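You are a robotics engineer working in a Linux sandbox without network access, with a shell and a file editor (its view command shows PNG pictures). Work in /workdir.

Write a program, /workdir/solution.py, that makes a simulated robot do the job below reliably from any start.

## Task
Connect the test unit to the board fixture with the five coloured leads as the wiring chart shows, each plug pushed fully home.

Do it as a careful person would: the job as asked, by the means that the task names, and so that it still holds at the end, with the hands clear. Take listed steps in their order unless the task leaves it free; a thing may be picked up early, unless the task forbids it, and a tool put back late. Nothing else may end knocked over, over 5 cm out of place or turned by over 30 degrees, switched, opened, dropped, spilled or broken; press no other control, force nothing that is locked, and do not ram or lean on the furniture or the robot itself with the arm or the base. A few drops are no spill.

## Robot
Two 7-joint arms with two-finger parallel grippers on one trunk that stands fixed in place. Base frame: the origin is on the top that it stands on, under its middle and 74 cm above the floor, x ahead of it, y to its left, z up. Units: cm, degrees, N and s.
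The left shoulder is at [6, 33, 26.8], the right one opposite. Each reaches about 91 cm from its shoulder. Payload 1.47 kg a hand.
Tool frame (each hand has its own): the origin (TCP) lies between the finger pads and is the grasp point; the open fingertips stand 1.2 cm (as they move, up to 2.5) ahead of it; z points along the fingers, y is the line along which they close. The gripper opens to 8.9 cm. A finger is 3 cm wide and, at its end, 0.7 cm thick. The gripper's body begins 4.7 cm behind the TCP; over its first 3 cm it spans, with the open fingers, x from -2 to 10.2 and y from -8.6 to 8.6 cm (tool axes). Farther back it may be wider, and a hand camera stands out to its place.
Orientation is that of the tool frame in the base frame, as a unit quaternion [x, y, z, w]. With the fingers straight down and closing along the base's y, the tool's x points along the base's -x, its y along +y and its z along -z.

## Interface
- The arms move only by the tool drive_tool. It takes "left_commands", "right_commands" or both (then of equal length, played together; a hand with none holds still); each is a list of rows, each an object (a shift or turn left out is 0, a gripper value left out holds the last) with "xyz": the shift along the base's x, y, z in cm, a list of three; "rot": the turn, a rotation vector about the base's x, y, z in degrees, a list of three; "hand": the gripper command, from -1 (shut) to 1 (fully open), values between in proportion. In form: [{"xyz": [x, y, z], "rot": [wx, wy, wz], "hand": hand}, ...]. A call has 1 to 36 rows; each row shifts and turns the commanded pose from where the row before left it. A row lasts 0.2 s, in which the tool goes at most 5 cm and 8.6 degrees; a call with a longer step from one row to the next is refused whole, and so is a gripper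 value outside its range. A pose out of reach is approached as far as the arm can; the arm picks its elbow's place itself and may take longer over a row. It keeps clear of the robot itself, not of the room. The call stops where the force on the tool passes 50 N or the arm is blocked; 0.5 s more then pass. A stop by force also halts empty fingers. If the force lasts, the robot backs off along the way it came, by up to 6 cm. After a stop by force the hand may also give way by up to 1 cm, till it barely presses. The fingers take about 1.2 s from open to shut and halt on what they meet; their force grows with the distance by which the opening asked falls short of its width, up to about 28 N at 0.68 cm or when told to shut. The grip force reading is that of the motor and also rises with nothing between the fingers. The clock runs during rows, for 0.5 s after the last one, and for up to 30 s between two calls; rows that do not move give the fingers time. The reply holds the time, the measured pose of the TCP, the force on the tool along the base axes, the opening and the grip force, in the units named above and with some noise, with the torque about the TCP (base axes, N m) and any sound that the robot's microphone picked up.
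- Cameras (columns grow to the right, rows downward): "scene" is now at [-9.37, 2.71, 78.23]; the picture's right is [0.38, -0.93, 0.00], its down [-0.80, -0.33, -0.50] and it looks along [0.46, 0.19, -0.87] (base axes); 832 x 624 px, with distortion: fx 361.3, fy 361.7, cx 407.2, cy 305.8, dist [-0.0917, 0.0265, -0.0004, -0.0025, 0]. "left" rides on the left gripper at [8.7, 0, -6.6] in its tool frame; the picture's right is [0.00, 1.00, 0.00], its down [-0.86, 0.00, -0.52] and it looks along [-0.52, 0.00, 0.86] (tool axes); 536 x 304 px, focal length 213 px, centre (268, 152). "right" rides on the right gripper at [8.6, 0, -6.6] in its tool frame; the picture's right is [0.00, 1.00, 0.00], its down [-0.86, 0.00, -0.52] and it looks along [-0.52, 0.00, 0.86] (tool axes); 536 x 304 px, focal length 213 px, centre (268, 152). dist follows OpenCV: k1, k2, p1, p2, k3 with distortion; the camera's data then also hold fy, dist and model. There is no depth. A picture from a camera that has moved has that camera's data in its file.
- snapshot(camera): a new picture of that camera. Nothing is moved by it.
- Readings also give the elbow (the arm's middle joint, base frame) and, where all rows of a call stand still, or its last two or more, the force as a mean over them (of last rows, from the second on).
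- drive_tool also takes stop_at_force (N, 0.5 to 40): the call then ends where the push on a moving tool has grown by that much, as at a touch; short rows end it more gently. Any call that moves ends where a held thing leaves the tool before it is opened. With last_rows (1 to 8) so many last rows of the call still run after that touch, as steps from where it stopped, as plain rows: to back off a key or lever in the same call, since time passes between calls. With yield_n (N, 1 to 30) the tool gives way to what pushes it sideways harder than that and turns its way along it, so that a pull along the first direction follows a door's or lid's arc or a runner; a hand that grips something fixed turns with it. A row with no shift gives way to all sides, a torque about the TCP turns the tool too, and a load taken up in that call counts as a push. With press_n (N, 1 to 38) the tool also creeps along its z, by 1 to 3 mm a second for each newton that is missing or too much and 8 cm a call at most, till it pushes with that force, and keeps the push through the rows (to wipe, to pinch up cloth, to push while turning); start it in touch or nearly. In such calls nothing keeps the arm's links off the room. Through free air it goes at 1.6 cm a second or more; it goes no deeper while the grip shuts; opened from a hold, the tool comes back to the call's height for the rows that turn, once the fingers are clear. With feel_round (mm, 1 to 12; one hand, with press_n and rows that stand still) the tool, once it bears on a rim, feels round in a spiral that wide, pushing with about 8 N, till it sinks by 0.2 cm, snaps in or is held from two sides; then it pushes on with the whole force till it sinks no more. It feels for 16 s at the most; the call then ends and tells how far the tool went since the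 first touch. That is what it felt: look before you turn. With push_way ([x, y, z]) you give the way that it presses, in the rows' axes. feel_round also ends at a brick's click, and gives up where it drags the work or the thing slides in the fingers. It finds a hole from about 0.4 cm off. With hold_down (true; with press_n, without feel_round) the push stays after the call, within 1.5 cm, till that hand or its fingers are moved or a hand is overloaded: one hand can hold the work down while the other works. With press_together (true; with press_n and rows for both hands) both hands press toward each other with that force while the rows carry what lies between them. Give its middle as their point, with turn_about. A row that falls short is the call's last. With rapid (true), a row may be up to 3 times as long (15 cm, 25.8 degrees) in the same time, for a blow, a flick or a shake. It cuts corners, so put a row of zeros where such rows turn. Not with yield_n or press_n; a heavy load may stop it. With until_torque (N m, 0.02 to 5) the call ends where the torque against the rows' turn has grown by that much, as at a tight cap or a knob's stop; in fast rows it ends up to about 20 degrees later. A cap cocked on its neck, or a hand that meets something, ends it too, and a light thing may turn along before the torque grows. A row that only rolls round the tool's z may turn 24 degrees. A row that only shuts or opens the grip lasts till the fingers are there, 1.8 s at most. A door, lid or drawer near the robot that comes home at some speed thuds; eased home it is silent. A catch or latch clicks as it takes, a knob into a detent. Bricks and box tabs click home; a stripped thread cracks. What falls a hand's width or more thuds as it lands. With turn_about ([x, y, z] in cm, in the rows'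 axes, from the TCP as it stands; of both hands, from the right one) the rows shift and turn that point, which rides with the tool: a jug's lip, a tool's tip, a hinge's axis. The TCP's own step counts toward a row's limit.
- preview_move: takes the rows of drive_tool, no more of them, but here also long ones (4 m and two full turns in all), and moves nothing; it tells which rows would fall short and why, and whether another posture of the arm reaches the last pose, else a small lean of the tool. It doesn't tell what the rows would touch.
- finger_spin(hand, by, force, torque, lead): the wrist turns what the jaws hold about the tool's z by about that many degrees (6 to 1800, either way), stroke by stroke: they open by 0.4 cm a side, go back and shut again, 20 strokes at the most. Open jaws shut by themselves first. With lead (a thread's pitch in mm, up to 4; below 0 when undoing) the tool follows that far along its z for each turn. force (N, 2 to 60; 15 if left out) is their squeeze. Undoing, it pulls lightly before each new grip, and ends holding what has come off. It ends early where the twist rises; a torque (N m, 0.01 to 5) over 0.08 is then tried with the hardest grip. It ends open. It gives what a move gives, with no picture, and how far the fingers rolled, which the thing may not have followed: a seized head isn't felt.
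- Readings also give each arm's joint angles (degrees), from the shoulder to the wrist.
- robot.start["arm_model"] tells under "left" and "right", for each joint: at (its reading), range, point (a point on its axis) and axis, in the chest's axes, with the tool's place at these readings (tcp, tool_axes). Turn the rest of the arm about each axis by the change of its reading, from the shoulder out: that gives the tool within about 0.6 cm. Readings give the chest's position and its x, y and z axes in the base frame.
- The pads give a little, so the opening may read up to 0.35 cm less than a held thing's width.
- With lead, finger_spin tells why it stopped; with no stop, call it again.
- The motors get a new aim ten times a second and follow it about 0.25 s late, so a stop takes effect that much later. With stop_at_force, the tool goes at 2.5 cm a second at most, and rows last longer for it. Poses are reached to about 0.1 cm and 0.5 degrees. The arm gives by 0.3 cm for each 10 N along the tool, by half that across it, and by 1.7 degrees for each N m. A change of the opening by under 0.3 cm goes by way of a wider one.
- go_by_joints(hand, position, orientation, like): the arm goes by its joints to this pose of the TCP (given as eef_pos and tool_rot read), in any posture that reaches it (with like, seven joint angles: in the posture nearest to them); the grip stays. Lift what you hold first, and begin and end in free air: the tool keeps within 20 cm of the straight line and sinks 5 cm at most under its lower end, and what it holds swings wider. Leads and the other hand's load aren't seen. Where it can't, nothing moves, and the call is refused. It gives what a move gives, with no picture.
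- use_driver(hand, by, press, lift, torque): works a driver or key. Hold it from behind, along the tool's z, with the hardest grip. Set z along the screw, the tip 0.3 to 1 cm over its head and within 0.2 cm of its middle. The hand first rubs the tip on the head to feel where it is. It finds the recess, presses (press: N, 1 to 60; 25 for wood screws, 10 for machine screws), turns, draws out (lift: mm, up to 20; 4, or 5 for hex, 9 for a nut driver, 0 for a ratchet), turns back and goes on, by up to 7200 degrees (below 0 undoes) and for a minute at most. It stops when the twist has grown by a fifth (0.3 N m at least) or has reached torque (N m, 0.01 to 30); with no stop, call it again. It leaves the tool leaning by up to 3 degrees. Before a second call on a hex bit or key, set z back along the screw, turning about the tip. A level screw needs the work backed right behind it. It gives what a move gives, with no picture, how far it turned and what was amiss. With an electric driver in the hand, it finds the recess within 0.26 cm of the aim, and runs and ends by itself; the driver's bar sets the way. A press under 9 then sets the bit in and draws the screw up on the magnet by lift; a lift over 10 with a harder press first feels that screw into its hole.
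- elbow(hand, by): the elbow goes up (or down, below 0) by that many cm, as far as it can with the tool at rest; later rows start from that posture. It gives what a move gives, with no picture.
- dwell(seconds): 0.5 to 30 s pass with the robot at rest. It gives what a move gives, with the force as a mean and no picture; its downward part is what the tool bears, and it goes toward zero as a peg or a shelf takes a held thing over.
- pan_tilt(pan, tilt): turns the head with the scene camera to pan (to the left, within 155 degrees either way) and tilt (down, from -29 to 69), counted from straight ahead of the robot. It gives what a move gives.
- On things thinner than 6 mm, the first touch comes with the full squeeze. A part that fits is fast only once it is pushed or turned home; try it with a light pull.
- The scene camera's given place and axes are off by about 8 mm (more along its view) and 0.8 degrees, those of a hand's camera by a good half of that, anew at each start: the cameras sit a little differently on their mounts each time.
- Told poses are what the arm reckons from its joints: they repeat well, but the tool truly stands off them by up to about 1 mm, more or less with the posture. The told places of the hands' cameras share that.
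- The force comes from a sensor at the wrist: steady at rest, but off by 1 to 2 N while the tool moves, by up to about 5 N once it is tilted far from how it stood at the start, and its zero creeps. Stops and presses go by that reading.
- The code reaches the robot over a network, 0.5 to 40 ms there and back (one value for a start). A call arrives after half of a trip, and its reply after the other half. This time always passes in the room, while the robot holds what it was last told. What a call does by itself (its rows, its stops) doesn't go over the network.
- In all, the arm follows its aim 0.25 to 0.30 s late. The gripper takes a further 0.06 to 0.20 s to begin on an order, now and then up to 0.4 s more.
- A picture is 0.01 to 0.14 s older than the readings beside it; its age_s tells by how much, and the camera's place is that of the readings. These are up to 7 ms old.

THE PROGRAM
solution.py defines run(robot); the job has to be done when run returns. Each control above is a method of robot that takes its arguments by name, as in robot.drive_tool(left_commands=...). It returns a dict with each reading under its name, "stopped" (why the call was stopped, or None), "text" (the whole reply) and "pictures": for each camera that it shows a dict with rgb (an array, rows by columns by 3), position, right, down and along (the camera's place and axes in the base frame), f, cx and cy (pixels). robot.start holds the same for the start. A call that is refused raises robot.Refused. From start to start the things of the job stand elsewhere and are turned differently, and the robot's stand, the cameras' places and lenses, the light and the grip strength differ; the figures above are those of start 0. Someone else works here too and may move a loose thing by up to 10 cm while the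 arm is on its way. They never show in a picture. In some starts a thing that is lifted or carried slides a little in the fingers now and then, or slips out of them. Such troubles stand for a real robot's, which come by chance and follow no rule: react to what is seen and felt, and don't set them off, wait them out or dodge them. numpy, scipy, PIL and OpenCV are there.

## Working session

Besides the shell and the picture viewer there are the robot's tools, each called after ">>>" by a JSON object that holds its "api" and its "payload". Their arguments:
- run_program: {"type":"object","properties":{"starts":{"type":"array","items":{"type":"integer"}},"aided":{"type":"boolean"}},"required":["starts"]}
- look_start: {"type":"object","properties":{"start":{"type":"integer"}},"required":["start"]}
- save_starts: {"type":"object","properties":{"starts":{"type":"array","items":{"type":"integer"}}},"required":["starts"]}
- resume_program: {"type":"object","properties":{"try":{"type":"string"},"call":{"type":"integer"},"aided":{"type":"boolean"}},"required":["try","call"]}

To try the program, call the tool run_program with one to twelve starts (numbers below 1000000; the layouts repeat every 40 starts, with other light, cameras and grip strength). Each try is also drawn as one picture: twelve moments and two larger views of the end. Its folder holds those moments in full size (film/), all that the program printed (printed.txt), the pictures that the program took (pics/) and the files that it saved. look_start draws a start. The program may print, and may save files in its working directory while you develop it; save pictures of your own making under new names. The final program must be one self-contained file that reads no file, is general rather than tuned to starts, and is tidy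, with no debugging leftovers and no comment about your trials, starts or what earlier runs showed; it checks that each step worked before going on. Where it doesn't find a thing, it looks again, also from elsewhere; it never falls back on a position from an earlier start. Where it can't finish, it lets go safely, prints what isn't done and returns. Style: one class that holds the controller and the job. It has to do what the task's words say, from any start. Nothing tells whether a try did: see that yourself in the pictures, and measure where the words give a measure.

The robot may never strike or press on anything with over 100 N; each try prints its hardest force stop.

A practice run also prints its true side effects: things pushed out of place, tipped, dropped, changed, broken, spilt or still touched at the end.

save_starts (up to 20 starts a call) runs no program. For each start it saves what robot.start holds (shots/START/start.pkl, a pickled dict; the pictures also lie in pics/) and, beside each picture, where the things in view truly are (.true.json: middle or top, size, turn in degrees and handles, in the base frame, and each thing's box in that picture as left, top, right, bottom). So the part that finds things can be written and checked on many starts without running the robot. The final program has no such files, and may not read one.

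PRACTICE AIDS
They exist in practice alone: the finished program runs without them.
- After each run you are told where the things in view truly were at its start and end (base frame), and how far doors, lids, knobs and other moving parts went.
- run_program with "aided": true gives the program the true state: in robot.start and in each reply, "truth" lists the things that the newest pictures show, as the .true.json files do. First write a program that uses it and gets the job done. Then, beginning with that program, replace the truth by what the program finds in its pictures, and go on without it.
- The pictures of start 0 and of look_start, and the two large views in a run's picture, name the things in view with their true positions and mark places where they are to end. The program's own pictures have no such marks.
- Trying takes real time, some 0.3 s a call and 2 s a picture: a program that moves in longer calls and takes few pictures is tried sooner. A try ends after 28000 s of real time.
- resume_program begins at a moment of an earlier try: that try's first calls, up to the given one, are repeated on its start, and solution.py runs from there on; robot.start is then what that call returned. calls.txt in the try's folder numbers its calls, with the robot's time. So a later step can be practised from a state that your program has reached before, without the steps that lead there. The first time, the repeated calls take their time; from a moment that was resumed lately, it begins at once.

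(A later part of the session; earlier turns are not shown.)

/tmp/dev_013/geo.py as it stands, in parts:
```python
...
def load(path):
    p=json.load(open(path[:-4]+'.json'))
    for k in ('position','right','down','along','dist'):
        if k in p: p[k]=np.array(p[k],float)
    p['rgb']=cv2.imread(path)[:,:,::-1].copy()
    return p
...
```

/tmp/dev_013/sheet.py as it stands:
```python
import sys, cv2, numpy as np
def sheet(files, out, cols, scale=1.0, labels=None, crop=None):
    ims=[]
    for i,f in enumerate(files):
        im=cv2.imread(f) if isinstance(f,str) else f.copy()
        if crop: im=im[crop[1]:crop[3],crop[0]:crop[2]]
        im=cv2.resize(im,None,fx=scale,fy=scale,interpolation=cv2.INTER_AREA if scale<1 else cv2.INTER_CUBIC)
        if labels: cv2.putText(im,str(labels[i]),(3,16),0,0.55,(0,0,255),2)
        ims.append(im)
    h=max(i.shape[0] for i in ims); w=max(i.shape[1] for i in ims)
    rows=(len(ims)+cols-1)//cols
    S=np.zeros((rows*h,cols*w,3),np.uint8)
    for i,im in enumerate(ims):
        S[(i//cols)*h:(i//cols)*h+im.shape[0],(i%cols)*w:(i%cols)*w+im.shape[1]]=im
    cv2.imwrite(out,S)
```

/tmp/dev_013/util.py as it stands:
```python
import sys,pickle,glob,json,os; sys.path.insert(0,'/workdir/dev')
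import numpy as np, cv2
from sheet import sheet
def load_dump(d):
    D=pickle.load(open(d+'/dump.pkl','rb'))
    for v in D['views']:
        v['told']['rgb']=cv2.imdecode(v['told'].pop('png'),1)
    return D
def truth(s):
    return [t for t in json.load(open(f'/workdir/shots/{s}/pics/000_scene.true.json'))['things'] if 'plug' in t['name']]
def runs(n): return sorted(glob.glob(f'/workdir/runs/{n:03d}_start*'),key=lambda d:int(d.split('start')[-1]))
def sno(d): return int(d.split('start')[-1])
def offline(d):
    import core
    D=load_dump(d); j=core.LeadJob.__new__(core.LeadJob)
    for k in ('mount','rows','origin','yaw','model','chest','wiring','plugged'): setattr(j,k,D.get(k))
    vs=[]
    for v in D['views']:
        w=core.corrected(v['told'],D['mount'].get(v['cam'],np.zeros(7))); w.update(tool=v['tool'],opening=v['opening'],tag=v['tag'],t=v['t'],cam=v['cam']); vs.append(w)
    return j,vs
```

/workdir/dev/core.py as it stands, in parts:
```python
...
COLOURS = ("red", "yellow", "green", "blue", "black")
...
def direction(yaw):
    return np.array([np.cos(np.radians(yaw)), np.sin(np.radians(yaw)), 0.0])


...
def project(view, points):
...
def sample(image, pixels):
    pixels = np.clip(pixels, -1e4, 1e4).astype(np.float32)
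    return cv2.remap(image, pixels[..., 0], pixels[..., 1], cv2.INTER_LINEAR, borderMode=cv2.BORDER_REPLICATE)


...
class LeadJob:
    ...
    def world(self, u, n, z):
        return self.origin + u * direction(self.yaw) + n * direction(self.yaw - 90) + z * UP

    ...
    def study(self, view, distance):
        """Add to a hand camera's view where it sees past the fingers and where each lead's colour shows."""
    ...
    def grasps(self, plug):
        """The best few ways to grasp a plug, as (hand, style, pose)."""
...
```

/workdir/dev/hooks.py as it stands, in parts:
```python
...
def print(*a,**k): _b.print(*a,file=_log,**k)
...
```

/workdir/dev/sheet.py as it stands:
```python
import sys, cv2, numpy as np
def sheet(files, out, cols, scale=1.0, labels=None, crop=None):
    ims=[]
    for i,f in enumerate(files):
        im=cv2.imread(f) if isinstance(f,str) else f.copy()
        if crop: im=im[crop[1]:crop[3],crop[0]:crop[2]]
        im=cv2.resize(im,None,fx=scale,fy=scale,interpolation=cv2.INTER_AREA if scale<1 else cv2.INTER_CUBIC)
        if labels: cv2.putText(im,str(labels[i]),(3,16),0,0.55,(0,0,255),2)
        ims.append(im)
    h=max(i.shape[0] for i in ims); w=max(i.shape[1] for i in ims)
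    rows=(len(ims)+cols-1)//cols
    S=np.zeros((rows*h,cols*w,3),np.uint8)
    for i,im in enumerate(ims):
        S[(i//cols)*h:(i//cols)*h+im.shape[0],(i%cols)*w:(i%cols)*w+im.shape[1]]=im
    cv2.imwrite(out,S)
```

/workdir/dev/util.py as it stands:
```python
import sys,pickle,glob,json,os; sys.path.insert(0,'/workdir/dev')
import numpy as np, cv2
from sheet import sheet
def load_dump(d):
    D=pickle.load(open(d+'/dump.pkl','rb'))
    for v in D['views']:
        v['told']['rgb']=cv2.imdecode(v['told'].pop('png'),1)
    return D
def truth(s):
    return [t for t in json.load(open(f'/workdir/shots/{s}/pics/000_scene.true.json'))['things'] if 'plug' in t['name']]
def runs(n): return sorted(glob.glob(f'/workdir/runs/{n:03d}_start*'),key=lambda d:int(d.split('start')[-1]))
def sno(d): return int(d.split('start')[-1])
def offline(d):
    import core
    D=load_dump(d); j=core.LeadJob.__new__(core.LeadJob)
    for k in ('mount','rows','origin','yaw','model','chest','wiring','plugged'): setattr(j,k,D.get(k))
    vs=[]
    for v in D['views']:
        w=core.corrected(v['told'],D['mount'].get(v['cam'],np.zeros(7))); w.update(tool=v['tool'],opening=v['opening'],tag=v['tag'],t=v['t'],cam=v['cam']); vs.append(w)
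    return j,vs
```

```bash
cd /workdir && grep -n "passed its limit\|blocked" runs/042_start535/log.txt | cut -c1-300; grep -n "180\b" runs/042_start535/calls.txt | head; head -3 runs/042_start535/calls.txt
```

```text
96:  [210.9] l ->[16.62 16.9   8.65] h-91 e[ 6.76 -4.67  5.61] F[0.11, -1.1, 1.38] o0.0 q[   8    4    6  147    2    8 -123] NOT-ARRIVED stopped in row 1 (left hand): the force on the tool passed its limit at 180 N (the reading 
102:102 180.1 s drive_tool
180:180 343.5 s drive_tool
1 5.4 s go_by_joints
2 5.4 s snapshot
3 6.8 s drive_tool
```

View /workdir/runs/042_start535/film.png

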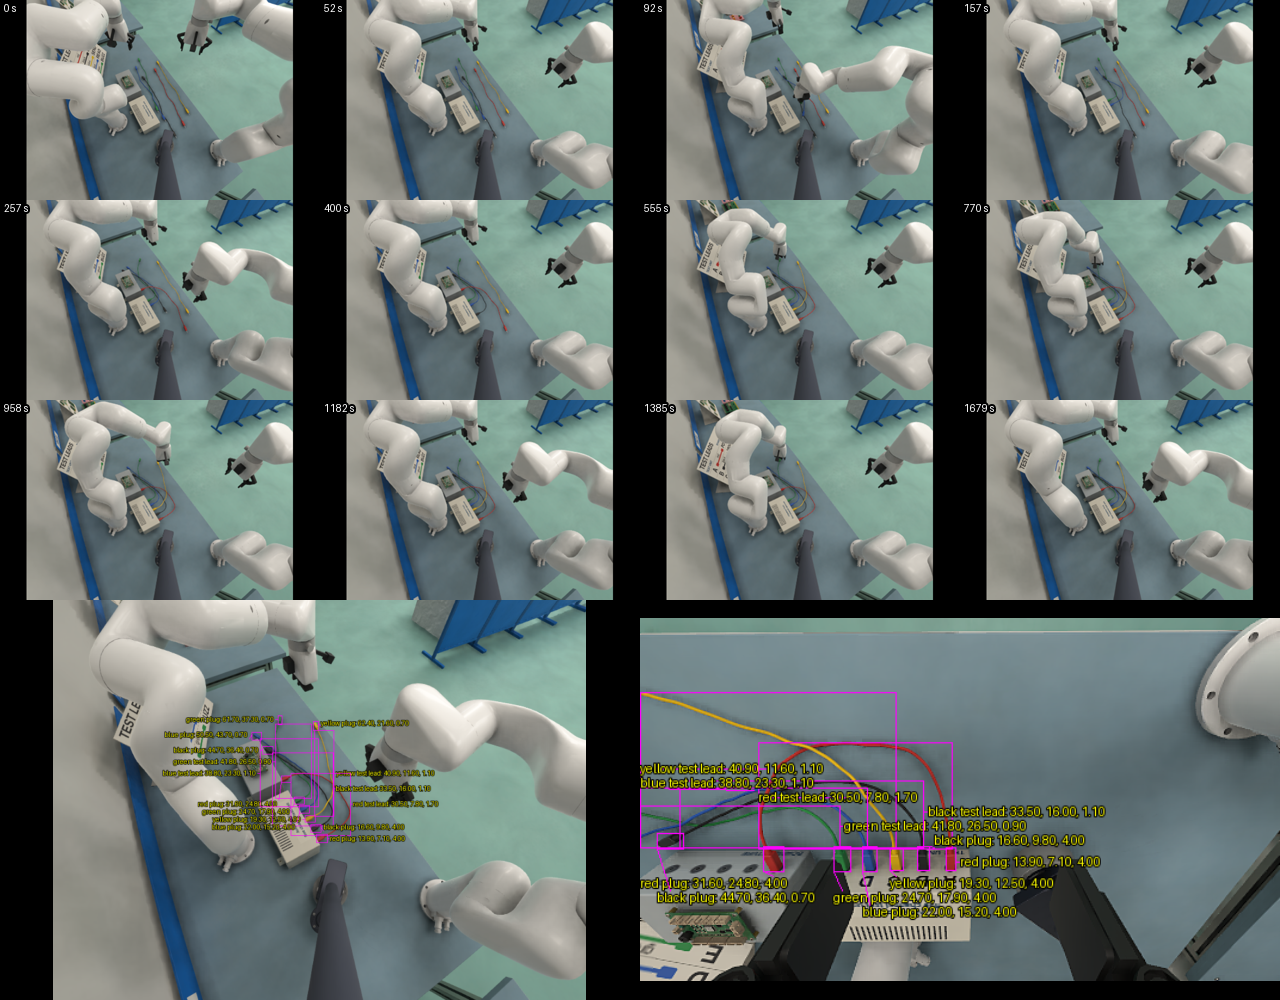

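```bash
cd /workdir && sed -n 68,135p runs/042_start535/log.txt | cut -c1-330; cat dev/vw.py; sed -n 108,125p runs/042_start535/calls.txt
```

```text
STOCK 2 [('red', -29, 14, 0.88, True), ('red', 18, 20, 0.9, True), ('yellow', -23, 21, 0.89, True), ('yellow', 24, 25, 0.89, True), ('green', 36, 13, 0.85, True), ('blue', 27, 7, 0.88, True), ('black', -32, 5, 0.77, False), ('black', 16, 9, 0.7, True)]
over black 0 []
  [156.8] r ->[-26.83  41.91  27.98] h-0 e[ 0.06  0.18 -0.02] F[0.5, 0.3, 0.0] o8.88 q[ 53 -37 -32 136 -19  78  76]   
HANDLE red 1 [18.5 19.5] left (0, 0, 0) 156.8
  [160.4] l ->[17.96 19.44 12.06] h-97 e[0.04 0.06 0.06] F[0.44, -0.27, -0.82] o2.16 q[   6   12    9  121   -2   47 -126]   
closeup red [18.45 19.45  0.65] -7 0.91 0.0
  [162.3] l ->[17.87 19.42  4.82] h-96 e[ 0.04 -0.02  0.05] F[0.1, -0.2, -0.3] o2.16 q[   6   20    8  124   -4   36 -124]   
  [165.1] l ->[17.87 19.41  2.92] h-96 e[ 0.03 -0.01 -0.05] F[0.1, -0.3, -0.3] o2.16 q[   6   23    8  124   -5   34 -124]   
  [166.6] l ->[17.87 19.41  2.92] h-96 e[0. 0. 0.] F[-0.05, -0.26, -0.23] o1.32 q[   6   23    8  124   -5   34 -124]   
  [170.3] l ->[16.36 19.27  8.81] h-96 e[ 0.02 -0.05  0.01] F[0.1, -0.2, -0.6] o1.32 q[   6   14   10  125   -3   41 -124]   
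  [178.6] l ->[4.81 5.21 8.82] h-1 e[-0.1  -0.01  0.02] F[-0.1, -0.4, -0.3] o1.32 q[ 11 -18  11 161   6  37 -28]   
  [180.1] l ->[4.93 4.69 6.32] h-0 e[ 0.04  0.02 -0.04] F[-0.2, -0.3, -0.6] o1.32 q[ 11 -14  11 163   5  31 -28]   
push red 1 NO [0.11 0.27 0.24] 1.28 184.0
  rock -4.3 [5.01 2.37 6.54] [10.4, -15.1, -8.0] [-0.39, -0.3, 0.08] None
rocked True -1.2
  [188.3] l ->[5.   2.21 6.37] h0 e[ 0.   -0.02 -0.01] F[0.26, -0.36, -0.4] o2.2 q[ 11 -20   9 168   6  30 -31]   
  [190.0] l ->[ 4.99  2.44 10.89] h0 e[-0.42  0.4   0.02] F[0.0, -0.3, -0.6] o2.2 q[ 11 -28   9 164   6  43 -30]   
  [191.2] l ->[ 5.03  7.98 17.  ] h0 e[0.03 0.06 0.  ] F[0.3, -0.5, -0.7] o2.2 q[ 12 -24  11 150   5  54 -26]   
  [192.9] l ->[21.02 18.52 23.95] h0 e[ 0.03  0.   -0.05] F[0.2, -0.3, -0.4] o8.88 q[  6   5   5 109  -1  66 -34]   
  [195.6] r ->[-20.99  18.64  24.07] h0 e[ 0.1  -0.09  0.07] F[0.6, 0.1, -0.4] o8.88 q[ 65 -27  -9 140  -4  67 104]   
STOCK 3 [('red', -32, 13, 0.89, True), ('yellow', -23, 21, 0.9, True), ('yellow', 24, 25, 0.89, True), ('green', 36, 13, 0.85, True), ('blue', 27, 7, 0.87, True), ('black', -32, 5, 0.78, False), ('black', 16, 9, 0.69, True)]
over black 0 []
  [202.1] r ->[-26.98  41.89  27.99] h0 e[-0.06  0.09 -0.01] F[0.5, 0.2, -0.2] o8.88 q[ 53 -37 -32 136 -19  78  75]   
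HANDLE black 1 [16.   8.6] left (0, 0, 0) 202.1
  [205.3] l ->[15.37  8.71 12.01] h-82 e[-0.03 -0.05  0.01] F[0.46, -0.33, -0.8] o2.2 q[   7   -6    2  143    1   43 -118]   
closeup black [15.86  8.75  0.65] 4 0.82 0.04
  [207.0] l ->[15.33  8.8   4.72] h-86 e[ 0.05  0.05 -0.05] F[0.1, -0.4, -0.4] o2.2 q[   7    5    2  146    0   29 -122]   
  [209.6] l ->[15.15  8.82  3.04] h-86 e[-0.06 -0.09  0.07] F[-0.1, -0.4, -0.3] o2.2 q[   7    8    2  146    0   26 -121]   
  [210.9] l ->[16.62 16.9   8.65] h-91 e[ 6.76 -4.67  5.61] F[0.11, -1.1, 1.38] o0.0 q[   8    4    6  147    2    8 -123] NOT-ARRIVED stopped in row 1 (left hand): the force on the tool passed its limit at 180 N (the reading 
caught 0.0 0.0
  [217.7] l ->[19.44 22.27 15.03] h-93 e[ 5.79 -1.8   6.38] F[0.19, -0.15, -0.61] o0.0 q[   8    3    6  139    2   11 -123] NOT-ARRIVED  
  [218.6] l ->[18.77 21.13 16.25] h-93 e[-0.31  0.06 -0.75] F[0.3, -0.4, -0.6] o0.0 q[   8    0    6  141    4   11 -125] NOT-ARRIVED  
  [222.6] l ->[20.93 18.57 23.98] h0 e[-0.   -0.1  -0.02] F[0.2, -0.2, -0.3] o0.0 q[  5   5   5 109   0  66 -34]   
  [225.3] r ->[-20.99  18.62  24.03] h0 e[ 0.09 -0.08  0.03] F[0.2, 0.5, -0.1] o8.88 q[ 64 -27  -9 140  -4  67 103]   
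STOCK 3 [('red', -32, 13, 0.88, True), ('yellow', -23, 21, 0.89, True), ('yellow', 24, 25, 0.89, True), ('green', 35, 14, 0.84, True), ('blue', 32, 1, 0.87, True), ('black', -15, 8, 0.82, True), ('black', 30, -3, 0.79, True)]
  [230.9] r ->[-26.99  41.91  28.03] h0 e[-0.06  0.07  0.03] F[0.2, 0.3, -0.1] o8.88 q[ 52 -37 -32 136 -19  78  75]   
HANDLE black 1 [30.3 -3.1] left (0, 0, 8) 230.9
  [233.6] l ->[30.8  -1.58 11.96] h-53 e[-0.06  0.05 -0.04] F[0.19, -0.13, -0.71] o0.0 q[  -9    7   -6  126   -3   54 -111]   
closeup black [30.23 -3.1   0.65] 37 0.88 0.0
  [235.4] l ->[30.17 -2.28  4.49] h-53 e[ 0.07  0.05 -0.09] F[0.2, -0.1, 0.0] o0.0 q[ -10   15   -6  131   -3   42 -111]   
  [237.9] l ->[29.87 -2.55  2.88] h-53 e[-0.08 -0.    0.1 ] F[0.0, -0.4, -0.2] o0.0 q[ -10   16   -5  132   -2   39 -112]   
  [243.9] l ->[29.87 -2.55  2.88] h-53 e[0. 0. 0.] F[0.1, -0.28, -0.23] o0.0 q[ -10   16   -5  132   -2   39 -112]   
caught 0.0 0.0
  [250.0] l ->[29.87 -2.55  2.88] h-53 e[0. 0. 0.] F[0.13, -0.26, -0.32] o0.0 q[ -10   16   -5  132   -2   39 -112]   
  [251.6] l ->[31.    8.09 16.96] h-53 e[ 0.02 -0.11 -0.04] F[0.0, -0.4, -0.7] o0.0 q[  -5   13   -1  109   -2   66 -103]   
  [253.9] l ->[21.09 18.45 24.11] h-0 e[0.03 0.09 0.11] F[0.2, 0.0, -0.4] o0.0 q[  7   5   3 109   0  66 -35]   
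  [256.6] r ->[-21.01  18.67  23.97] h-0 e[ 0.11 -0.12 -0.03] F[0.5, 0.4, -0.1] o8.88 q[ 65 -28  -9 141  -4  66 103]   
STOCK 3 [('red', -32, 13, 0.89, True), ('yellow', -23, 21, 0.89, True), ('yellow', 24, 25, 0.89, True), ('green', 35, 14, 0.84, True), ('blue', 31, 1, 0.88, True), ('black', -15, 8, 0.8, True), ('black', 30, -3, 0.8, True)]
over black 1 []
  [264.9] r ->[-26.96  41.9   27.99] h-0 e[-0.04  0.1  -0.01] F[0.0, 0.5, 0.0] o8.88 q[ 52 -36 -32 135 -19  78  75]   
HANDLE blue 1 [31.5  1.3] left (0, 0, 0) 264.9
  [267.8] l ->[30.89  1.48 11.91] h-71 e[-0.06  0.   -0.09] F[0.26, -0.22, -1.0] o0.0 q[  -6    5   -7  130    1   45 -130]   
closeup blue [31.51  1.31  0.65] 19 0.9 0.0
  [269.7] l ->[30.96  1.55  4.44] h-71 e[ 0.05 -0.02 -0.04] F[-0.2, -0.1, -0.2] o0.0 q[  -7   15   -6  132    2   33 -130]   
  [272.3] l ->[30.88  1.52  2.68] h-71 e[-0.03 -0.05  0.  ] F[0.0, 0.1, -0.3] o0.0 q[  -7   18   -5  133    4   30 -132]   
  [278.2] l ->[30.88  1.52  2.69] h-71 e[0.   0.   0.01] F[0.19, -0.11, -0.3] o0.0 q[  -7   17   -5  133    4   30 -132]   
caught 0.0 0.0
  [284.4] l ->[30.88  1.52  2.69] h-71 e[0. 0. 0.] F[0.2, -0.13, -0.27] o0.0 q[  -7   17   -5  133    4   30 -132]   
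  [286.0] l ->[30.9   7.93 16.99] h-71 e[-0.04  0.06 -0.01] F[-0.1, -0.1, -0.4] o0.0 q[  -4    7   -3  118    0   54 -123]   
  [288.5] l ->[20.94 18.57 24.08] h0 e[ 0.01 -0.09  0.08] F[0.2, -0.2, -0.6] o0.0 q[  8   5   2 109  -1  66 -34]   
  [291.2] r ->[-21.09  18.57  24.03] h-0 e[-0.01 -0.11  0.03] F[0.2, 0.4, -0.1] o8.88 q[ 65 -28  -9 141  -5  67 104]   
STOCK 3 [('red', -32, 13, 0.89, True), ('yellow', -23, 21, 0.89, True), ('yellow', 24, 25, 0.89, True), ('green', 35, 14, 0.84, True), ('blue', 32, 1, 0.87, True), ('black', -15, 8, 0.8, True), ('black', 30, -3, 0.83, True)]
over black 1 []
over blue 1 []
  [295.8] l ->[36.11 15.94 28.03] h-0 e[0.03 0.13 0.03] F[0.3, -0.1, -0.2] o0.0 q[ -1  21  -3  81   2  78 -50]   
HANDLE black 0 [-14.9   8.5] right (0, 0, 0) 295.8
  [299.1] r ->[-14.29   8.59  12.04] h89 e[ 0.08 -0.04  0.04] F[0.36, 0.81, -0.29] o2.2 q[ 78   1 -12 135   0  44  22]   
closeup black [-14.78   8.5    0.65] 179 0.86 0.0
# vw.py run:start:t[,t..] ... : views nearest in time
from util import *
ims=[];labs=[]
for a in sys.argv[1:]:
    r,s,ts=a.split(':'); j,vs=offline(f'/workdir/runs/{int(r):03d}_start{s}')
    for t in ts.split(','):
        v=min(vs,key=lambda v:abs(v['t']-float(t))); ims.append(v['rgb'][:,:,::-1]); labs.append(f"{r}/{s} t{v['t']:.0f} {v['tag']}")
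sheet(ims,'/workdir/view/a.png',3 if len(ims)>4 else 2,1.0,labs)
108 190.0 s drive_tool
109 191.2 s drive_tool
110 192.9 s drive_tool
111 195.6 s drive_tool
112 195.7 s snapshot
113 195.7 s snapshot
114 202.1 s drive_tool
115 202.1 s preview_move
116 205.3 s drive_tool
117 205.3 s snapshot
118 207.0 s drive_tool
119 209.6 s drive_tool
120 210.9 s drive_tool
121 210.9 s snapshot
122 217.7 s drive_tool
123 218.6 s drive_tool
124 222.6 s drive_tool
125 225.3 s drive_tool
```

```bash
cd /workdir/dev && python3 vw.py 42:535:205,211,233,244 && grep -n "passed its limit at 180" ../runs/042_start535/*.txt | cut -c1-600; ls ../runs/042_start535/pics | head -80 | tr '\n' ' '
```

```text
../runs/042_start535/log.txt:96:  [210.9] l ->[16.62 16.9   8.65] h-91 e[ 6.76 -4.67  5.61] F[0.11, -1.1, 1.38] o0.0 q[   8    4    6  147    2    8 -123] NOT-ARRIVED stopped in row 1 (left hand): the force on the tool passed its limit at 180 N (the reading 
000_left.json 000_left.png 000_right.json 000_right.png 000_scene.json 000_scene.png 003_right.json 003_right.png 009_right.json 009_right.png 011_right.json 011_right.png 014_right.json 014_right.png 016_right.json 016_right.png 019_right.json 019_right.png 022_left.json 022_left.png 024_left.json 024_left.png 027_left.json 027_left.png 029_left.json 029_left.png 032_left.json 032_left.png 037_left.json 037_left.png 040_right.json 040_right.png 041_left.json 041_left.png 050_left.json 050_left.png 053_left.json 053_left.png 059_right.json 059_right.png 060_left.json 060_left.png 065_right.json 065_right.png 070_right.json 070_right.png 086_right.json 086_right.png 087_left.json 087_left.png 092_right.json 092_right.png 097_right.json 097_right.png 110_right.json 110_right.png 111_left.json 111_left.png 116_left.json 116_left.png 121_left.json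 121_left.png 128_left.json 128_left.png 137_right.json 137_right.png 138_left.json 138_left.png 143_left.json 143_left.png 147_left.json 147_left.png 153_right.json 153_right.png 154_left.json 154_left.png 159_left.json 159_left.png 164_left.json 164_left.png 
```

View /workdir/view/a.png

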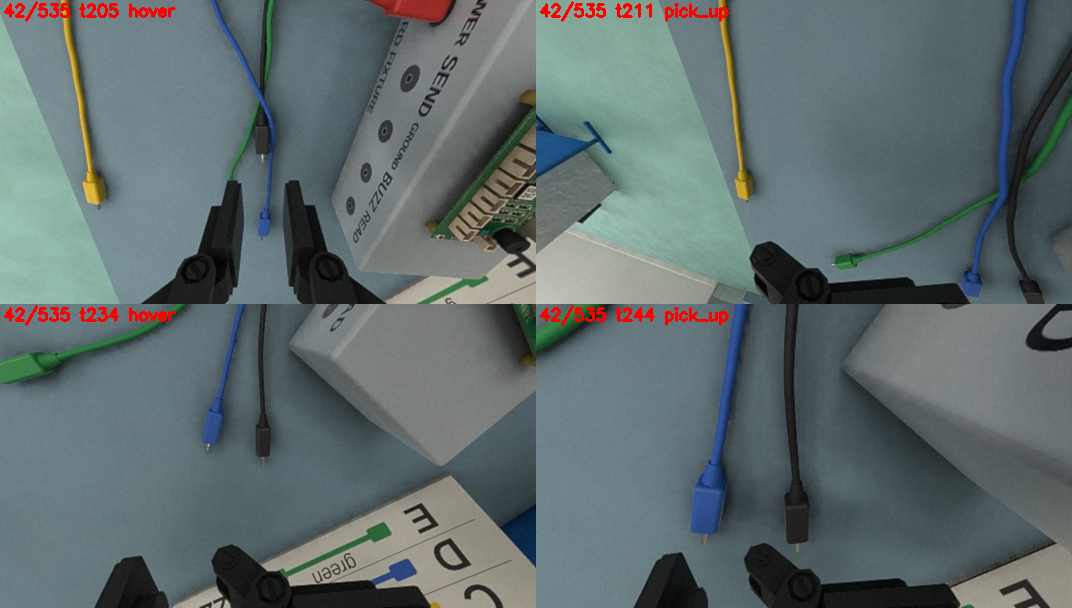

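```bash
cd /workdir && cat dev/util.py; cat dev/p6_see.py; grep -n "def overlaid" -A22 dev/p2_leads.py; grep -n "TIP_POINTS\|HAND_POINTS" -A6 dev/p1_base.py | head -60
```

```text
import sys,pickle,glob,json,os; sys.path.insert(0,'/workdir/dev')
import numpy as np, cv2
from sheet import sheet
def load_dump(d):
    D=pickle.load(open(d+'/dump.pkl','rb'))
    for v in D['views']:
        v['told']['rgb']=cv2.imdecode(v['told'].pop('png'),1)
    return D
def truth(s):
    return [t for t in json.load(open(f'/workdir/shots/{s}/pics/000_scene.true.json'))['things'] if 'plug' in t['name']]
def runs(n): return sorted(glob.glob(f'/workdir/runs/{n:03d}_start*'),key=lambda d:int(d.split('start')[-1]))
def sno(d): return int(d.split('start')[-1])
def offline(d):
    import core
    D=load_dump(d); j=core.LeadJob.__new__(core.LeadJob)
    for k in ('mount','rows','origin','yaw','model','chest','wiring','plugged'): setattr(j,k,D.get(k))
    vs=[]
    for v in D['views']:
        w=core.corrected(v['told'],D['mount'].get(v['cam'],np.zeros(7))); w.update(tool=v['tool'],opening=v['opening'],tag=v['tag'],t=v['t'],cam=v['cam']); vs.append(w)
    return j,vs

    # ------------------------------------------------------------ seeing the leads

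    def map_points(self, height):
        return plane_grid(self.world(0, 0, height), direction(self.yaw), direction(self.yaw - 90), MAP_U, MAP_N)

    def on_open_bench(self, points):
        """Which points are clear of the boxes and of the robot's own feet."""
        local = self.bench(points)
        clear = (np.abs(local[..., 0]) > self.box_reach()) | (local[..., 1] > -0.4)
        return clear & (local[..., 1] < BENCH_EDGE) & (self.foot_distance(points) > FOOT_RADIUS + 0.7)

    def foot_distance(self, points):
        """How far points are from the nearest of the head's mast and the two arms' bases."""
        feet = [np.zeros(3)] + [self.model[hand]["point"][0] for hand in HANDS]
        return np.min([np.linalg.norm((points - foot - self.chest)[..., :2], axis=-1) for foot in feet], axis=0)

    def box_reach(self):
        return self.bench(self.rows["left"][1][:3])[0] + BOX_HALF_WIDTH

    def study(self, view, distance):
        """Add to a hand camera's view where it sees past the fingers and where each lead's colour shows."""
        view["free"] = ~finger_mask(view)
        points = self.map_points(0)[::4, ::4]
        pixels = project(view, points)
        local = self.bench(points)
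        plain = in_picture(view, pixels) & (local[..., 1] > 1) & (local[..., 1] < 24) & self.on_open_bench(points)
        plain &= sample(view["free"].astype(np.float32), pixels) > 0.99
        colours = sample(view["rgb"], pixels)[plain] if plain.sum() > 30 else view["rgb"][view["free"]]
        view["cover"] = coverage(view["rgb"], np.median(colours, axis=0), view["focal"][0] / distance)
        return view

    def lead_map(self, view, height):
        """The view's colours on a level grid over the bench, and which cells it sees."""
        points = self.map_points(height)
        pixels = project(view, points)
        seen = in_picture(view, pixels, 1) & self.on_open_bench(points)
        seen &= sample(view["free"].astype(np.float32), pixels) > 0.99
        return np.array([sample(layer, pixels) * seen for layer in view["cover"]]), seen

    def find_plugs(self, view, colours):
        """The plugs of these colours that a view shows lying on the bench."""
        layers, _ = self.lead_map(view, BODY_HALF)
        points = self.map_points(BODY_HALF)
        plugs = []
        for colour in colours:
            solid = (layers[COLOURS.index(colour)] > 0.5).astype(np.uint8)
            bulk = cv2.GaussianBlur(solid.astype(np.float32), (0, 0), 0.65 / MAP_STEP)
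            peaks = np.argwhere((bulk > 0.47) & (bulk == ndimage.maximum_filter(bulk, int(3 / MAP_STEP))))
            for i, j in sorted(peaks.tolist(), key=lambda peak: -bulk[tuple(peak)])[:4]:
                near = np.linalg.norm(points - points[i, j], axis=2)
                tail = points[(solid > 0) & (near > 2.3) & (near < 4.0)]
                ways = [bearing(points[i, j] - spot) for spot in tail]
                headings = [max(ways, key=lambda way: np.sum(np.abs(wrap(np.array(ways) - way)) < 15))] if ways else []
                plug = fit_lying(view, colour, points[i, j], headings or [self.yaw])
                if plug["overlap"] < 0.82:
                    plug = fit_lying(view, colour, points[i, j], plug["heading"] + np.arange(0, 360, 60))
                if plug["overlap"] > 0.55:
                    plugs.append(plug)
        return plugs

    def on_map(self, layer, points):
        local = self.bench(points)
        cells = np.reshape([local[..., 1] - MAP_N[0], local[..., 0] - MAP_U[0]], (2, -1)) / MAP_STEP
        return ndimage.map_coordinates(layer, cells, order=1, mode="nearest").reshape(local.shape[:-1])

    def cable_map(self, colour):
        """The map of one lead, with a blurred and faint cable brought up to strength."""
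        layer = self.layers[COLOURS.index(colour)]
        return layer / ndimage.maximum_filter(layer, 7).clip(0.55, 1)

    def distance_to(self, colours):
        """A map of the distance to the nearest lead of these colours."""
        leads = self.layers[[COLOURS.index(colour) for colour in colours]].max(axis=0)
        return ndimage.distance_transform_edt(cv2.GaussianBlur(leads, (0, 0), 0.8) < 0.35) * MAP_STEP

    def room(self, colour):
        return self.distance_to([other for other in COLOURS if other != colour])

    def socket(self, hand, colour, box):
        """The mouth of a lead's socket in a box, as this hand has measured it, and the way into it."""
        row = self.rows[hand][box]
        return socket_places(row)[self.wiring[colour][box]], direction(row[3] + 90)

    def seated_pixels(self, view, colour, box):
        """Pixels along the plug that sits in a socket."""
        mouth, inward = self.socket(HANDS[box], colour, box)
        return project(view, mouth - np.outer(np.linspace(1.0, 3.0, 12), inward))

    def standing_out(self, view, colour, box):
        """How far a plug stands out from being home in its socket, or None if the view shows no plug there."""
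        mouth, inward = self.socket(HANDS[box], colour, box)
        axes = plug_axes(bearing(inward))
        gap, overlap = fit_outline([view], colour, lambda x: (mouth - inward * (BODY_LENGTH / 2 + x[0]), axes),
                                   [0.0], np.ones(1))
        print("seated", colour, box, round(gap[0], 2), round(overlap, 2))  # DEV
        return gap[0] if overlap > 0.55 and -0.5 < gap[0] < PIN_LENGTH else None

    def note_leads(self, view, candidates):
        """Add what a view shows to the map of the leads and to the list of possible plugs."""
        layers, seen = self.lead_map(view, CABLE_RADIUS)
        distance = np.where(seen, np.linalg.norm(self.map_points(0) - view["at"], axis=2), np.inf)
        self.layers = np.where(distance < self.map_range, layers, self.layers).astype(np.float32)
        self.map_range = np.minimum(distance, self.map_range)
        for plug in self.find_plugs(view, [colour for colour in COLOURS if self.free_ends(colour)]):
            pixel = project(view, plug["at"])
            seated = [self.seated_pixels(view, colour, box) for colour, box in self.plugged if colour == plug["colour"]]
            if in_picture(view, pixel, 18) and all(np.linalg.norm(line - pixel, axis=1).min() > 12 for line in seated):
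                plug["merit"] = plug["overlap"] - 0.008 * np.linalg.norm(plug["at"] - view["at"])
                plug["hidden"] = overlaid(view, plug)
                candidates.append(plug)

    def free_ends(self, colour):
        return [box for box in (0, 1) if (colour, box) not in self.plugged]

    def sort_plugs(self, candidates):
        """Keep the best candidates, one for each end that is not plugged in, and give each its box."""
        self.loose = []
        for colour in COLOURS:
            boxes, kept = self.free_ends(colour), []
            taken = [place for shade, place in self.phantoms if shade == colour]
            for plug in sorted(candidates, key=lambda plug: -plug["merit"]):
                if plug["colour"] == colour and all(np.linalg.norm(plug["at"] - place) > 3.5 for place in taken):
                    kept.append(plug)
                    taken.append(plug["at"])
            kept = sorted(kept[:len(boxes)], key=lambda plug: self.bench(plug["at"])[0])
            if len(kept) == 1 and self.bench(kept[0]["at"])[0] > 0:
                boxes.reverse()
            self.loose += [dict(plug, box=box) for plug, box in zip(kept, boxes)]
        return len(self.loose) + len(self.plugged) == 2 * len(COLOURS)

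    def take_stock(self):
        """Look over the bench for the loose plugs and the cables."""
        self.withdraw()
        views = [self.study(self.look(hand), 33) for hand in HANDS]
        self.layers = np.zeros((len(COLOURS), len(MAP_N), len(MAP_U)), np.float32)
        self.map_range = np.full(self.layers.shape[1:], np.inf)
        candidates = []
        for view in views:
            self.note_leads(view, candidates)
        for hand, u, n, z, swing in (("right", -16, 10, 18, 0), ("left", 16, 10, 18, 0),
                                     ("right", -28, 12, 22, 40), ("left", 34, 8, 22, -20)):
            if self.sort_plugs(candidates):
                return
            self.move(hand, self.facing(u, n, z, swing), rest=2)
            self.note_leads(self.study(self.look(hand), z + 9), candidates)
            self.go_home(hand)
        if not self.sort_plugs(candidates):
            self.phantoms, self.in_doubt = [], True
181:def overlaid(view, plug):
182-    """How much of a level plug's body another lead hides in a picture; a tint counts double, glare not at all."""
183-    axes = plug_axes(plug["heading"])
184-    pixels = pixels_around(view, plug["at"], axes, 0, view["free"])
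185-    pixels = pixels[outside_outline(view, plug["at"], axes, pixels, PLUG_HULLS[:1]) < -2.5]
186-    if len(pixels) == 0:
187-        return 0.0
188-    cover = view["cover"][:, pixels[:, 1], pixels[:, 0]]
189-    own = COLOURS.index(plug["colour"])
190-    foreign = cover[[index for index in range(len(TINTS)) if index != own]].max(axis=0) > 0.4
191-    brightness = view["rgb"][pixels[:, 1], pixels[:, 0]].max(axis=1)
192-    black = (cover[own] < 0.3) & (brightness < 0.7 * np.percentile(brightness, 75))
193-    return float(foreign.mean() + (foreign | black).mean())
194-
195-
196-def noted(notes, plug):
197-    """How many of the notes (colour, place) are about this plug where it lies now."""
198-    return sum(colour == plug["colour"] and np.linalg.norm(place - plug["at"]) < 2.5 for colour, place in notes)
199-
200-
201-def trailed(end, puller, length):
202-    """Where a loose end comes to lie when the point a length of cable away from it is taken to puller."""
203-    reach = np.linalg.norm((end - puller)[..., :2], axis=-1, keepdims=True)
```

```bash
cd /workdir && python3 - <<'E'
import glob,re
for f in sorted(glob.glob('runs/0*/log.txt')):
    L=open(f).read().split('\n')
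    for i,l in enumerate(L):
        if 'passed its limit' in l:
            ctx=[x for x in L[:i] if not x.startswith('  ')][-1]
            k=i-max(j for j in range(i) if not L[j].startswith('  '))
            print(f[5:-8], re.search(r'\[[\d.]+\]',l).group(0), re.search(r'limit at \d+',l).group(0) if 'limit at' in l else '?', '| after', k, 'moves since', ctx[:70])
E
ls runs | wc -l; nproc; free -g | head -2
```

```text
010_start5 [75.1] limit at 50 | after 4 moves since slide c black 9.05 1.05 0.61
010_start8 [62.3] limit at 50 | after 5 moves since slide b black 12.35 1.35 0.68
012_start2 [557.5] limit at 52 | after 1 moves since put down at [-21.5  18.8   3. ]
013_start3 [260.2] limit at 50 | after 2 moves since push black 1 snap [-0.02 -0.21 -0.1 ] 1.28 257.8
021_start126 [284.7] limit at 50 | after 3 moves since closeup green [-10.66  12.67   0.65] 175 0.85 0.0
027_start216 [481.2] limit at 50 | after 4 moves since closeup green [25.91 14.85  0.65] -7 0.9 0.0
041_start514 [256.5] limit at 50 | after 3 moves since closeup black [13.93 12.55  0.65] -9 0.83 0.08
042_start535 [210.9] limit at 180 | after 3 moves since closeup black [15.86  8.75  0.65] 4 0.82 0.04
244
2
               total        used        free      shared  buff/cache   available
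Mem:               3           0           3           0           0           3
```

```bash
cd /workdir/dev && cat > t27.py <<'E'
from util import *
import re,core
from core import *
out=[]
for d in sorted(glob.glob('/workdir/runs/0[234]*_start*')):
    if not (os.path.exists(d+'/dump.pkl') and os.path.exists(d+'/log.txt')): continue
    L=open(d+'/log.txt').read().split('\n')
    try: j,vs=offline(d)
    except Exception as e: continue
    hov=[v for v in vs if v['tag']=='hover']
    if not hov: continue
    for i,l in enumerate(L):
        if not l.startswith('closeup') or i+4>=len(L): continue
        if not L[i-1].startswith('  [') or not all(x.startswith('  [') for x in L[i+1:i+4]): continue
        hd=[x for x in L[:i] if x.startswith(('HANDLE','ROLL'))][-1]
        if hd.startswith('ROLL'): continue
        m=re.match(r'closeup (\w+) \[ *(\S+) +(\S+) +(\S+) *\] (\S+)',l)
        col=m.group(1); at=j.world(float(m.group(2)),float(m.group(3)),0.65); h=float(m.group(5))+j.yaw
        t=float(re.search(r'\[([\d.]+)\]',L[i-1]).group(1))
        v=min(hov,key=lambda v:abs(v['t']-t))
        if abs(v['t']-t)>0.5: continue
        z=float(re.search(r'->\[ *\S+ +\S+ +([\d.]+)',L[i+2]).group(1))
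        if z>4: continue
        o=float(re.search(r' o([\d.]+)',L[i+3]).group(1))
        if o>2: continue
        j.study(v,20)
        a,c=np.meshgrid(np.arange(-5,4,0.1),np.arange(-3,3.01,0.1))
        P=at+a[...,None]*direction(h)+c[...,None]*direction(h+90); P[...,2]=0.3
        px=project(v,P); fr=sample(v['free'].astype(np.float32),px)>0.99
        cov=np.max([sample(v['cover'][k],px) for k in range(5) if COLOURS[k]!=col],axis=0)*fr
        after=' '.join(L[i+3:i+7])
        nxt=[x for x in L[i+4:i+14] if not x.startswith('  ')]
        res='STOP' if 'passed its limit' in after else 'lost' if o<1.1 else 'wide' if o>1.5 else 'ok' if nxt and nxt[0].startswith(('push','put down')) else 'other:'+(nxt[0][:22] if nxt else '')
        out.append(dict(run=d[14:],t=t,col=col,cov=(cov*255).astype(np.uint8),res=res,o=o,z=z,style=re.search(r'\(.*\)',hd).group(0),px=project(v,at),
                        img=sample(v['rgb'],px).astype(np.uint8)))
pickle.dump(out,open('/workdir/dev/grasps.pkl','wb'))
print(len(out))
E
timeout 570 python3 t27.py
```

```text
1154
```

```bash
cd /workdir/dev && cat > t28.py <<'E'
from util import *
import collections
G=pickle.load(open('grasps.pkl','rb'))
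a,c=np.meshgrid(np.arange(-5,4,0.1),np.arange(-3,3.01,0.1))
for g in G:
    cv=g['cov']/255>0.4
    al=(a>-2.3)&(a<1.1)
    g['jaw']=(cv&al&(np.abs(c)<1.2)).sum()*0.01
    g['tip']=(cv&al&(np.abs(c)>=1.2)&(np.abs(c)<2.0)).sum()*0.01
print(collections.Counter(g['res'][:12] for g in G))
for lo,hi in ((0,0.05),(0.05,0.2),(0.2,0.5),(0.5,1),(1,9)):
    print('jaw',lo,hi,collections.Counter(g['res'][:12] for g in G if lo<=g['jaw']<hi))
for lo,hi in ((0,0.05),(0.05,0.2),(0.2,0.5),(0.5,1),(1,9)):
    print('nojaw tip',lo,hi,collections.Counter(g['res'][:12] for g in G if g['jaw']<0.05 and lo<=g['tip']<hi))
bad=[g for g in G if g['res']!='ok']
for g in bad: print(g['run'],g['t'],g['col'],g['style'],g['res'],g['o'],g['z'],round(g['jaw'],2),round(g['tip'],2))
def show(S,name):
    ims=[]
    for g in S:
        im=cv2.resize(g['img'][:,:,::-1],None,fx=2.6,fy=2.6,interpolation=cv2.INTER_CUBIC)
        for y0,y1 in((-1.8,-1.1),(1.1,1.8)):
            cv2.rectangle(im,(int((5-2.1)*26),int((3+y0)*26)),(int((5+0.9)*26),int((3+y1)*26)),(255,255,255),1)
        ims.append(im)
    sheet(ims,name,6,1.0,[f"{g['run'].replace('_start','/')} {g['res'][:6]} {g['jaw']:.1f}" for g in S])
show(bad[:42],'/workdir/view/a.png')
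show([g for g in G if g['res']=='ok' and g['jaw']>0.2][:42],'/workdir/view/b.png')
E
python3 t28.py
```

```text
Counter({'ok': 1099, 'lost': 30, 'other:caught': 17, 'other:STOCK ': 4, 'STOP': 3, 'wide': 1})
jaw 0 0.05 Counter({'ok': 488, 'lost': 18, 'other:caught': 5, 'other:STOCK ': 1})
jaw 0.05 0.2 Counter({'ok': 93, 'other:caught': 3, 'lost': 2, 'wide': 1, 'STOP': 1})
jaw 0.2 0.5 Counter({'ok': 184, 'other:caught': 2, 'other:STOCK ': 2})
jaw 0.5 1 Counter({'ok': 212, 'lost': 10, 'other:caught': 2, 'STOP': 1, 'other:STOCK ': 1})
jaw 1 9 Counter({'ok': 122, 'other:caught': 5, 'STOP': 1})
nojaw tip 0 0.05 Counter({'ok': 442, 'lost': 18, 'other:caught': 5, 'other:STOCK ': 1})
nojaw tip 0.05 0.2 Counter({'ok': 5})
nojaw tip 0.2 0.5 Counter({'ok': 16})
nojaw tip 0.5 1 Counter({'ok': 13})
nojaw tip 1 9 Counter({'ok': 12})
020_start107 135.3 blue (0, 0, 0) other:caught 0.45 1.32 1.32 2.71 0.0 0.0
020_start81 510.9 green (0, 0, -8) other:caught 0.31 1.37 1.37 3.09 0.43 0.0
020_start81 563.8 green (0, 0, 0) other:caught 0.57 1.29 1.29 2.66 0.0 0.0
020_start81 623.7 green (0, 0, 0) other:caught 0.6 1.33 1.33 2.64 0.0 0.0
020_start86 195.4 blue (0, 0, 0) other:caught 0.37 1.28 1.28 2.69 0.08 0.0
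020_start86 310.4 green (0, 0, 0) other:STOCK 5 [('green', -15 1.39 3.04 0.41 1.07
020_start95 113.4 blue (0, 0, 0) other:caught 0.41 1.32 1.32 2.78 0.0 0.0
020_start95 211.2 blue (0, 0, 0) other:caught 0.38 1.32 1.32 2.8 0.0 0.0
020_start95 695.5 green (0, 0, 0) other:caught 0.24 1.29 1.29 2.77 0.05 0.0
020_start96 138.0 black (0, 0, 0) other:STOCK 1 [('blue', -14, 1.28 2.97 0.0 0.01
020_start96 168.6 blue (0, 0, 0) other:caught 0.31 1.28 1.28 2.92 0.99 0.0
021_start126 278.7 green (0, 0, 0) STOP 1.36 2.99 0.81 0.85
021_start129 637.4 black (0, 0, 0) other:caught 0.95 1.31 1.31 3.02 2.56 0.61
021_start129 713.9 black (0, 0, 0) other:caught 0.88 1.31 1.31 3.03 2.67 0.64
021_start129 749.6 black (0, 0, 0) other:caught 0.99 1.31 1.31 2.99 2.74 0.6
023_start209 421.2 black (0, 0, 0) other:caught 0.36 1.4 1.4 2.97 1.97 0.08
027_start215 123.1 blue (0, 0, -8) wide 1.68 2.88 0.19 0.0
027_start78 79.5 green (0, 0, -18) lost 0.0 3.26 0.65 1.35
029_start238 89.7 green (0, 0, -18) lost 0.0 3.27 0.56 1.28
031_start400 226.7 blue (0, 0, 0) other:STOCK 4 [('red', -28,  1.33 3.11 0.92 1.02
034_start434 250.8 black (0, 0, 0) other:STOCK 4 [('red', -36,  1.4 3.06 0.22 0.6
041_start480 229.1 blue (0, 0, 0) other:caught 0.03 1.36 1.36 3.06 1.06 1.21
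041_start514 251.0 black (0, 0, 0) STOP 0.09 3.31 0.16 0.58
042_start535 205.3 black (0, 0, 0) STOP 0.0 3.04 2.86 0.8
042_start535 233.6 black (0, 0, 8) lost 0.0 2.88 0.0 0.0
042_start535 267.8 blue (0, 0, 0) lost 0.0 2.68 0.0 0.0
042_start535 553.1 green (0, 0, 8) lost 0.0 2.79 0.04 0.0
042_start535 588.2 yellow (0, 0, 0) lost 0.0 3.0 0.68 0.05
042_start535 652.1 green (0, 0, 8) lost 0.0 2.79 0.0 0.0
042_start535 718.8 yellow (0, 0, 0) lost 0.0 2.94 0.74 0.02
042_start535 788.7 green (0, 0, 8) lost 0.0 2.76 0.0 0.0
042_start535 857.5 yellow (0, 0, 0) lost 0.0 2.99 0.74 0.0
042_start535 924.6 green (0, 0, 8) lost 0.0 2.74 0.0 0.0
042_start535 990.5 yellow (0, 0, 0) lost 0.0 3.0 0.63 0.0
042_start535 1057.8 green (0, 0, 8) lost 0.0 2.8 0.01 0.0
042_start535 1125.5 yellow (0, 0, 0) lost 0.0 2.98 0.68 0.01
042_start535 1158.2 blue (0, 0, 0) lost 0.0 2.74 0.0 0.0
042_start535 1190.4 blue (0, 0, 0) lost 0.0 2.73 0.0 0.0
042_start535 1221.7 blue (0, 0, 0) lost 0.0 2.69 0.07 0.0
042_start535 1253.4 blue (0, 0, 0) lost 0.0 2.71 0.0 0.0
042_start535 1285.0 blue (0, 0, 0) lost 0.0 2.71 0.13 0.0
042_start535 1316.8 blue (0, 0, 0) lost 0.0 2.71 0.0 0.0
042_start535 1348.7 blue (0, 0, 0) lost 0.0 2.67 0.0 0.0
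042_start535 1380.7 green (0, 0, 8) lost 0.0 2.78 0.0 0.0
042_start535 1414.4 yellow (0, 0, 0) lost 0.0 2.88 0.64 0.07
042_start535 1447.2 blue (0, 0, 0) lost 0.0 2.67 0.0 0.0
042_start535 1481.6 green (0, 0, 8) lost 0.0 2.81 0.02 0.0
042_start535 1516.2 yellow (0, 0, 0) lost 0.0 2.92 0.68 0.0
042_start535 1550.0 blue (0, 0, 0) lost 0.0 2.75 0.0 0.0
042_start535 1584.2 green (0, 0, 8) lost 0.0 2.8 0.02 0.0
042_start535 1618.1 yellow (0, 0, 0) lost 0.0 3.02 0.64 0.0
042_start535 1650.8 blue (0, 0, 0) lost 0.0 2.71 0.0 0.0
042_start554 265.3 black (0, 0, 0) other:caught 0.01 1.4 1.4 3.04 0.13 0.58
042_start554 321.9 black (0, 0, 0) other:caught 0.01 1.4 1.4 3.02 0.57 0.61
042_start558 143.3 green (180, 0, 0) other:caught 0.27 1.28 1.28 2.93 0.45 0.08
```

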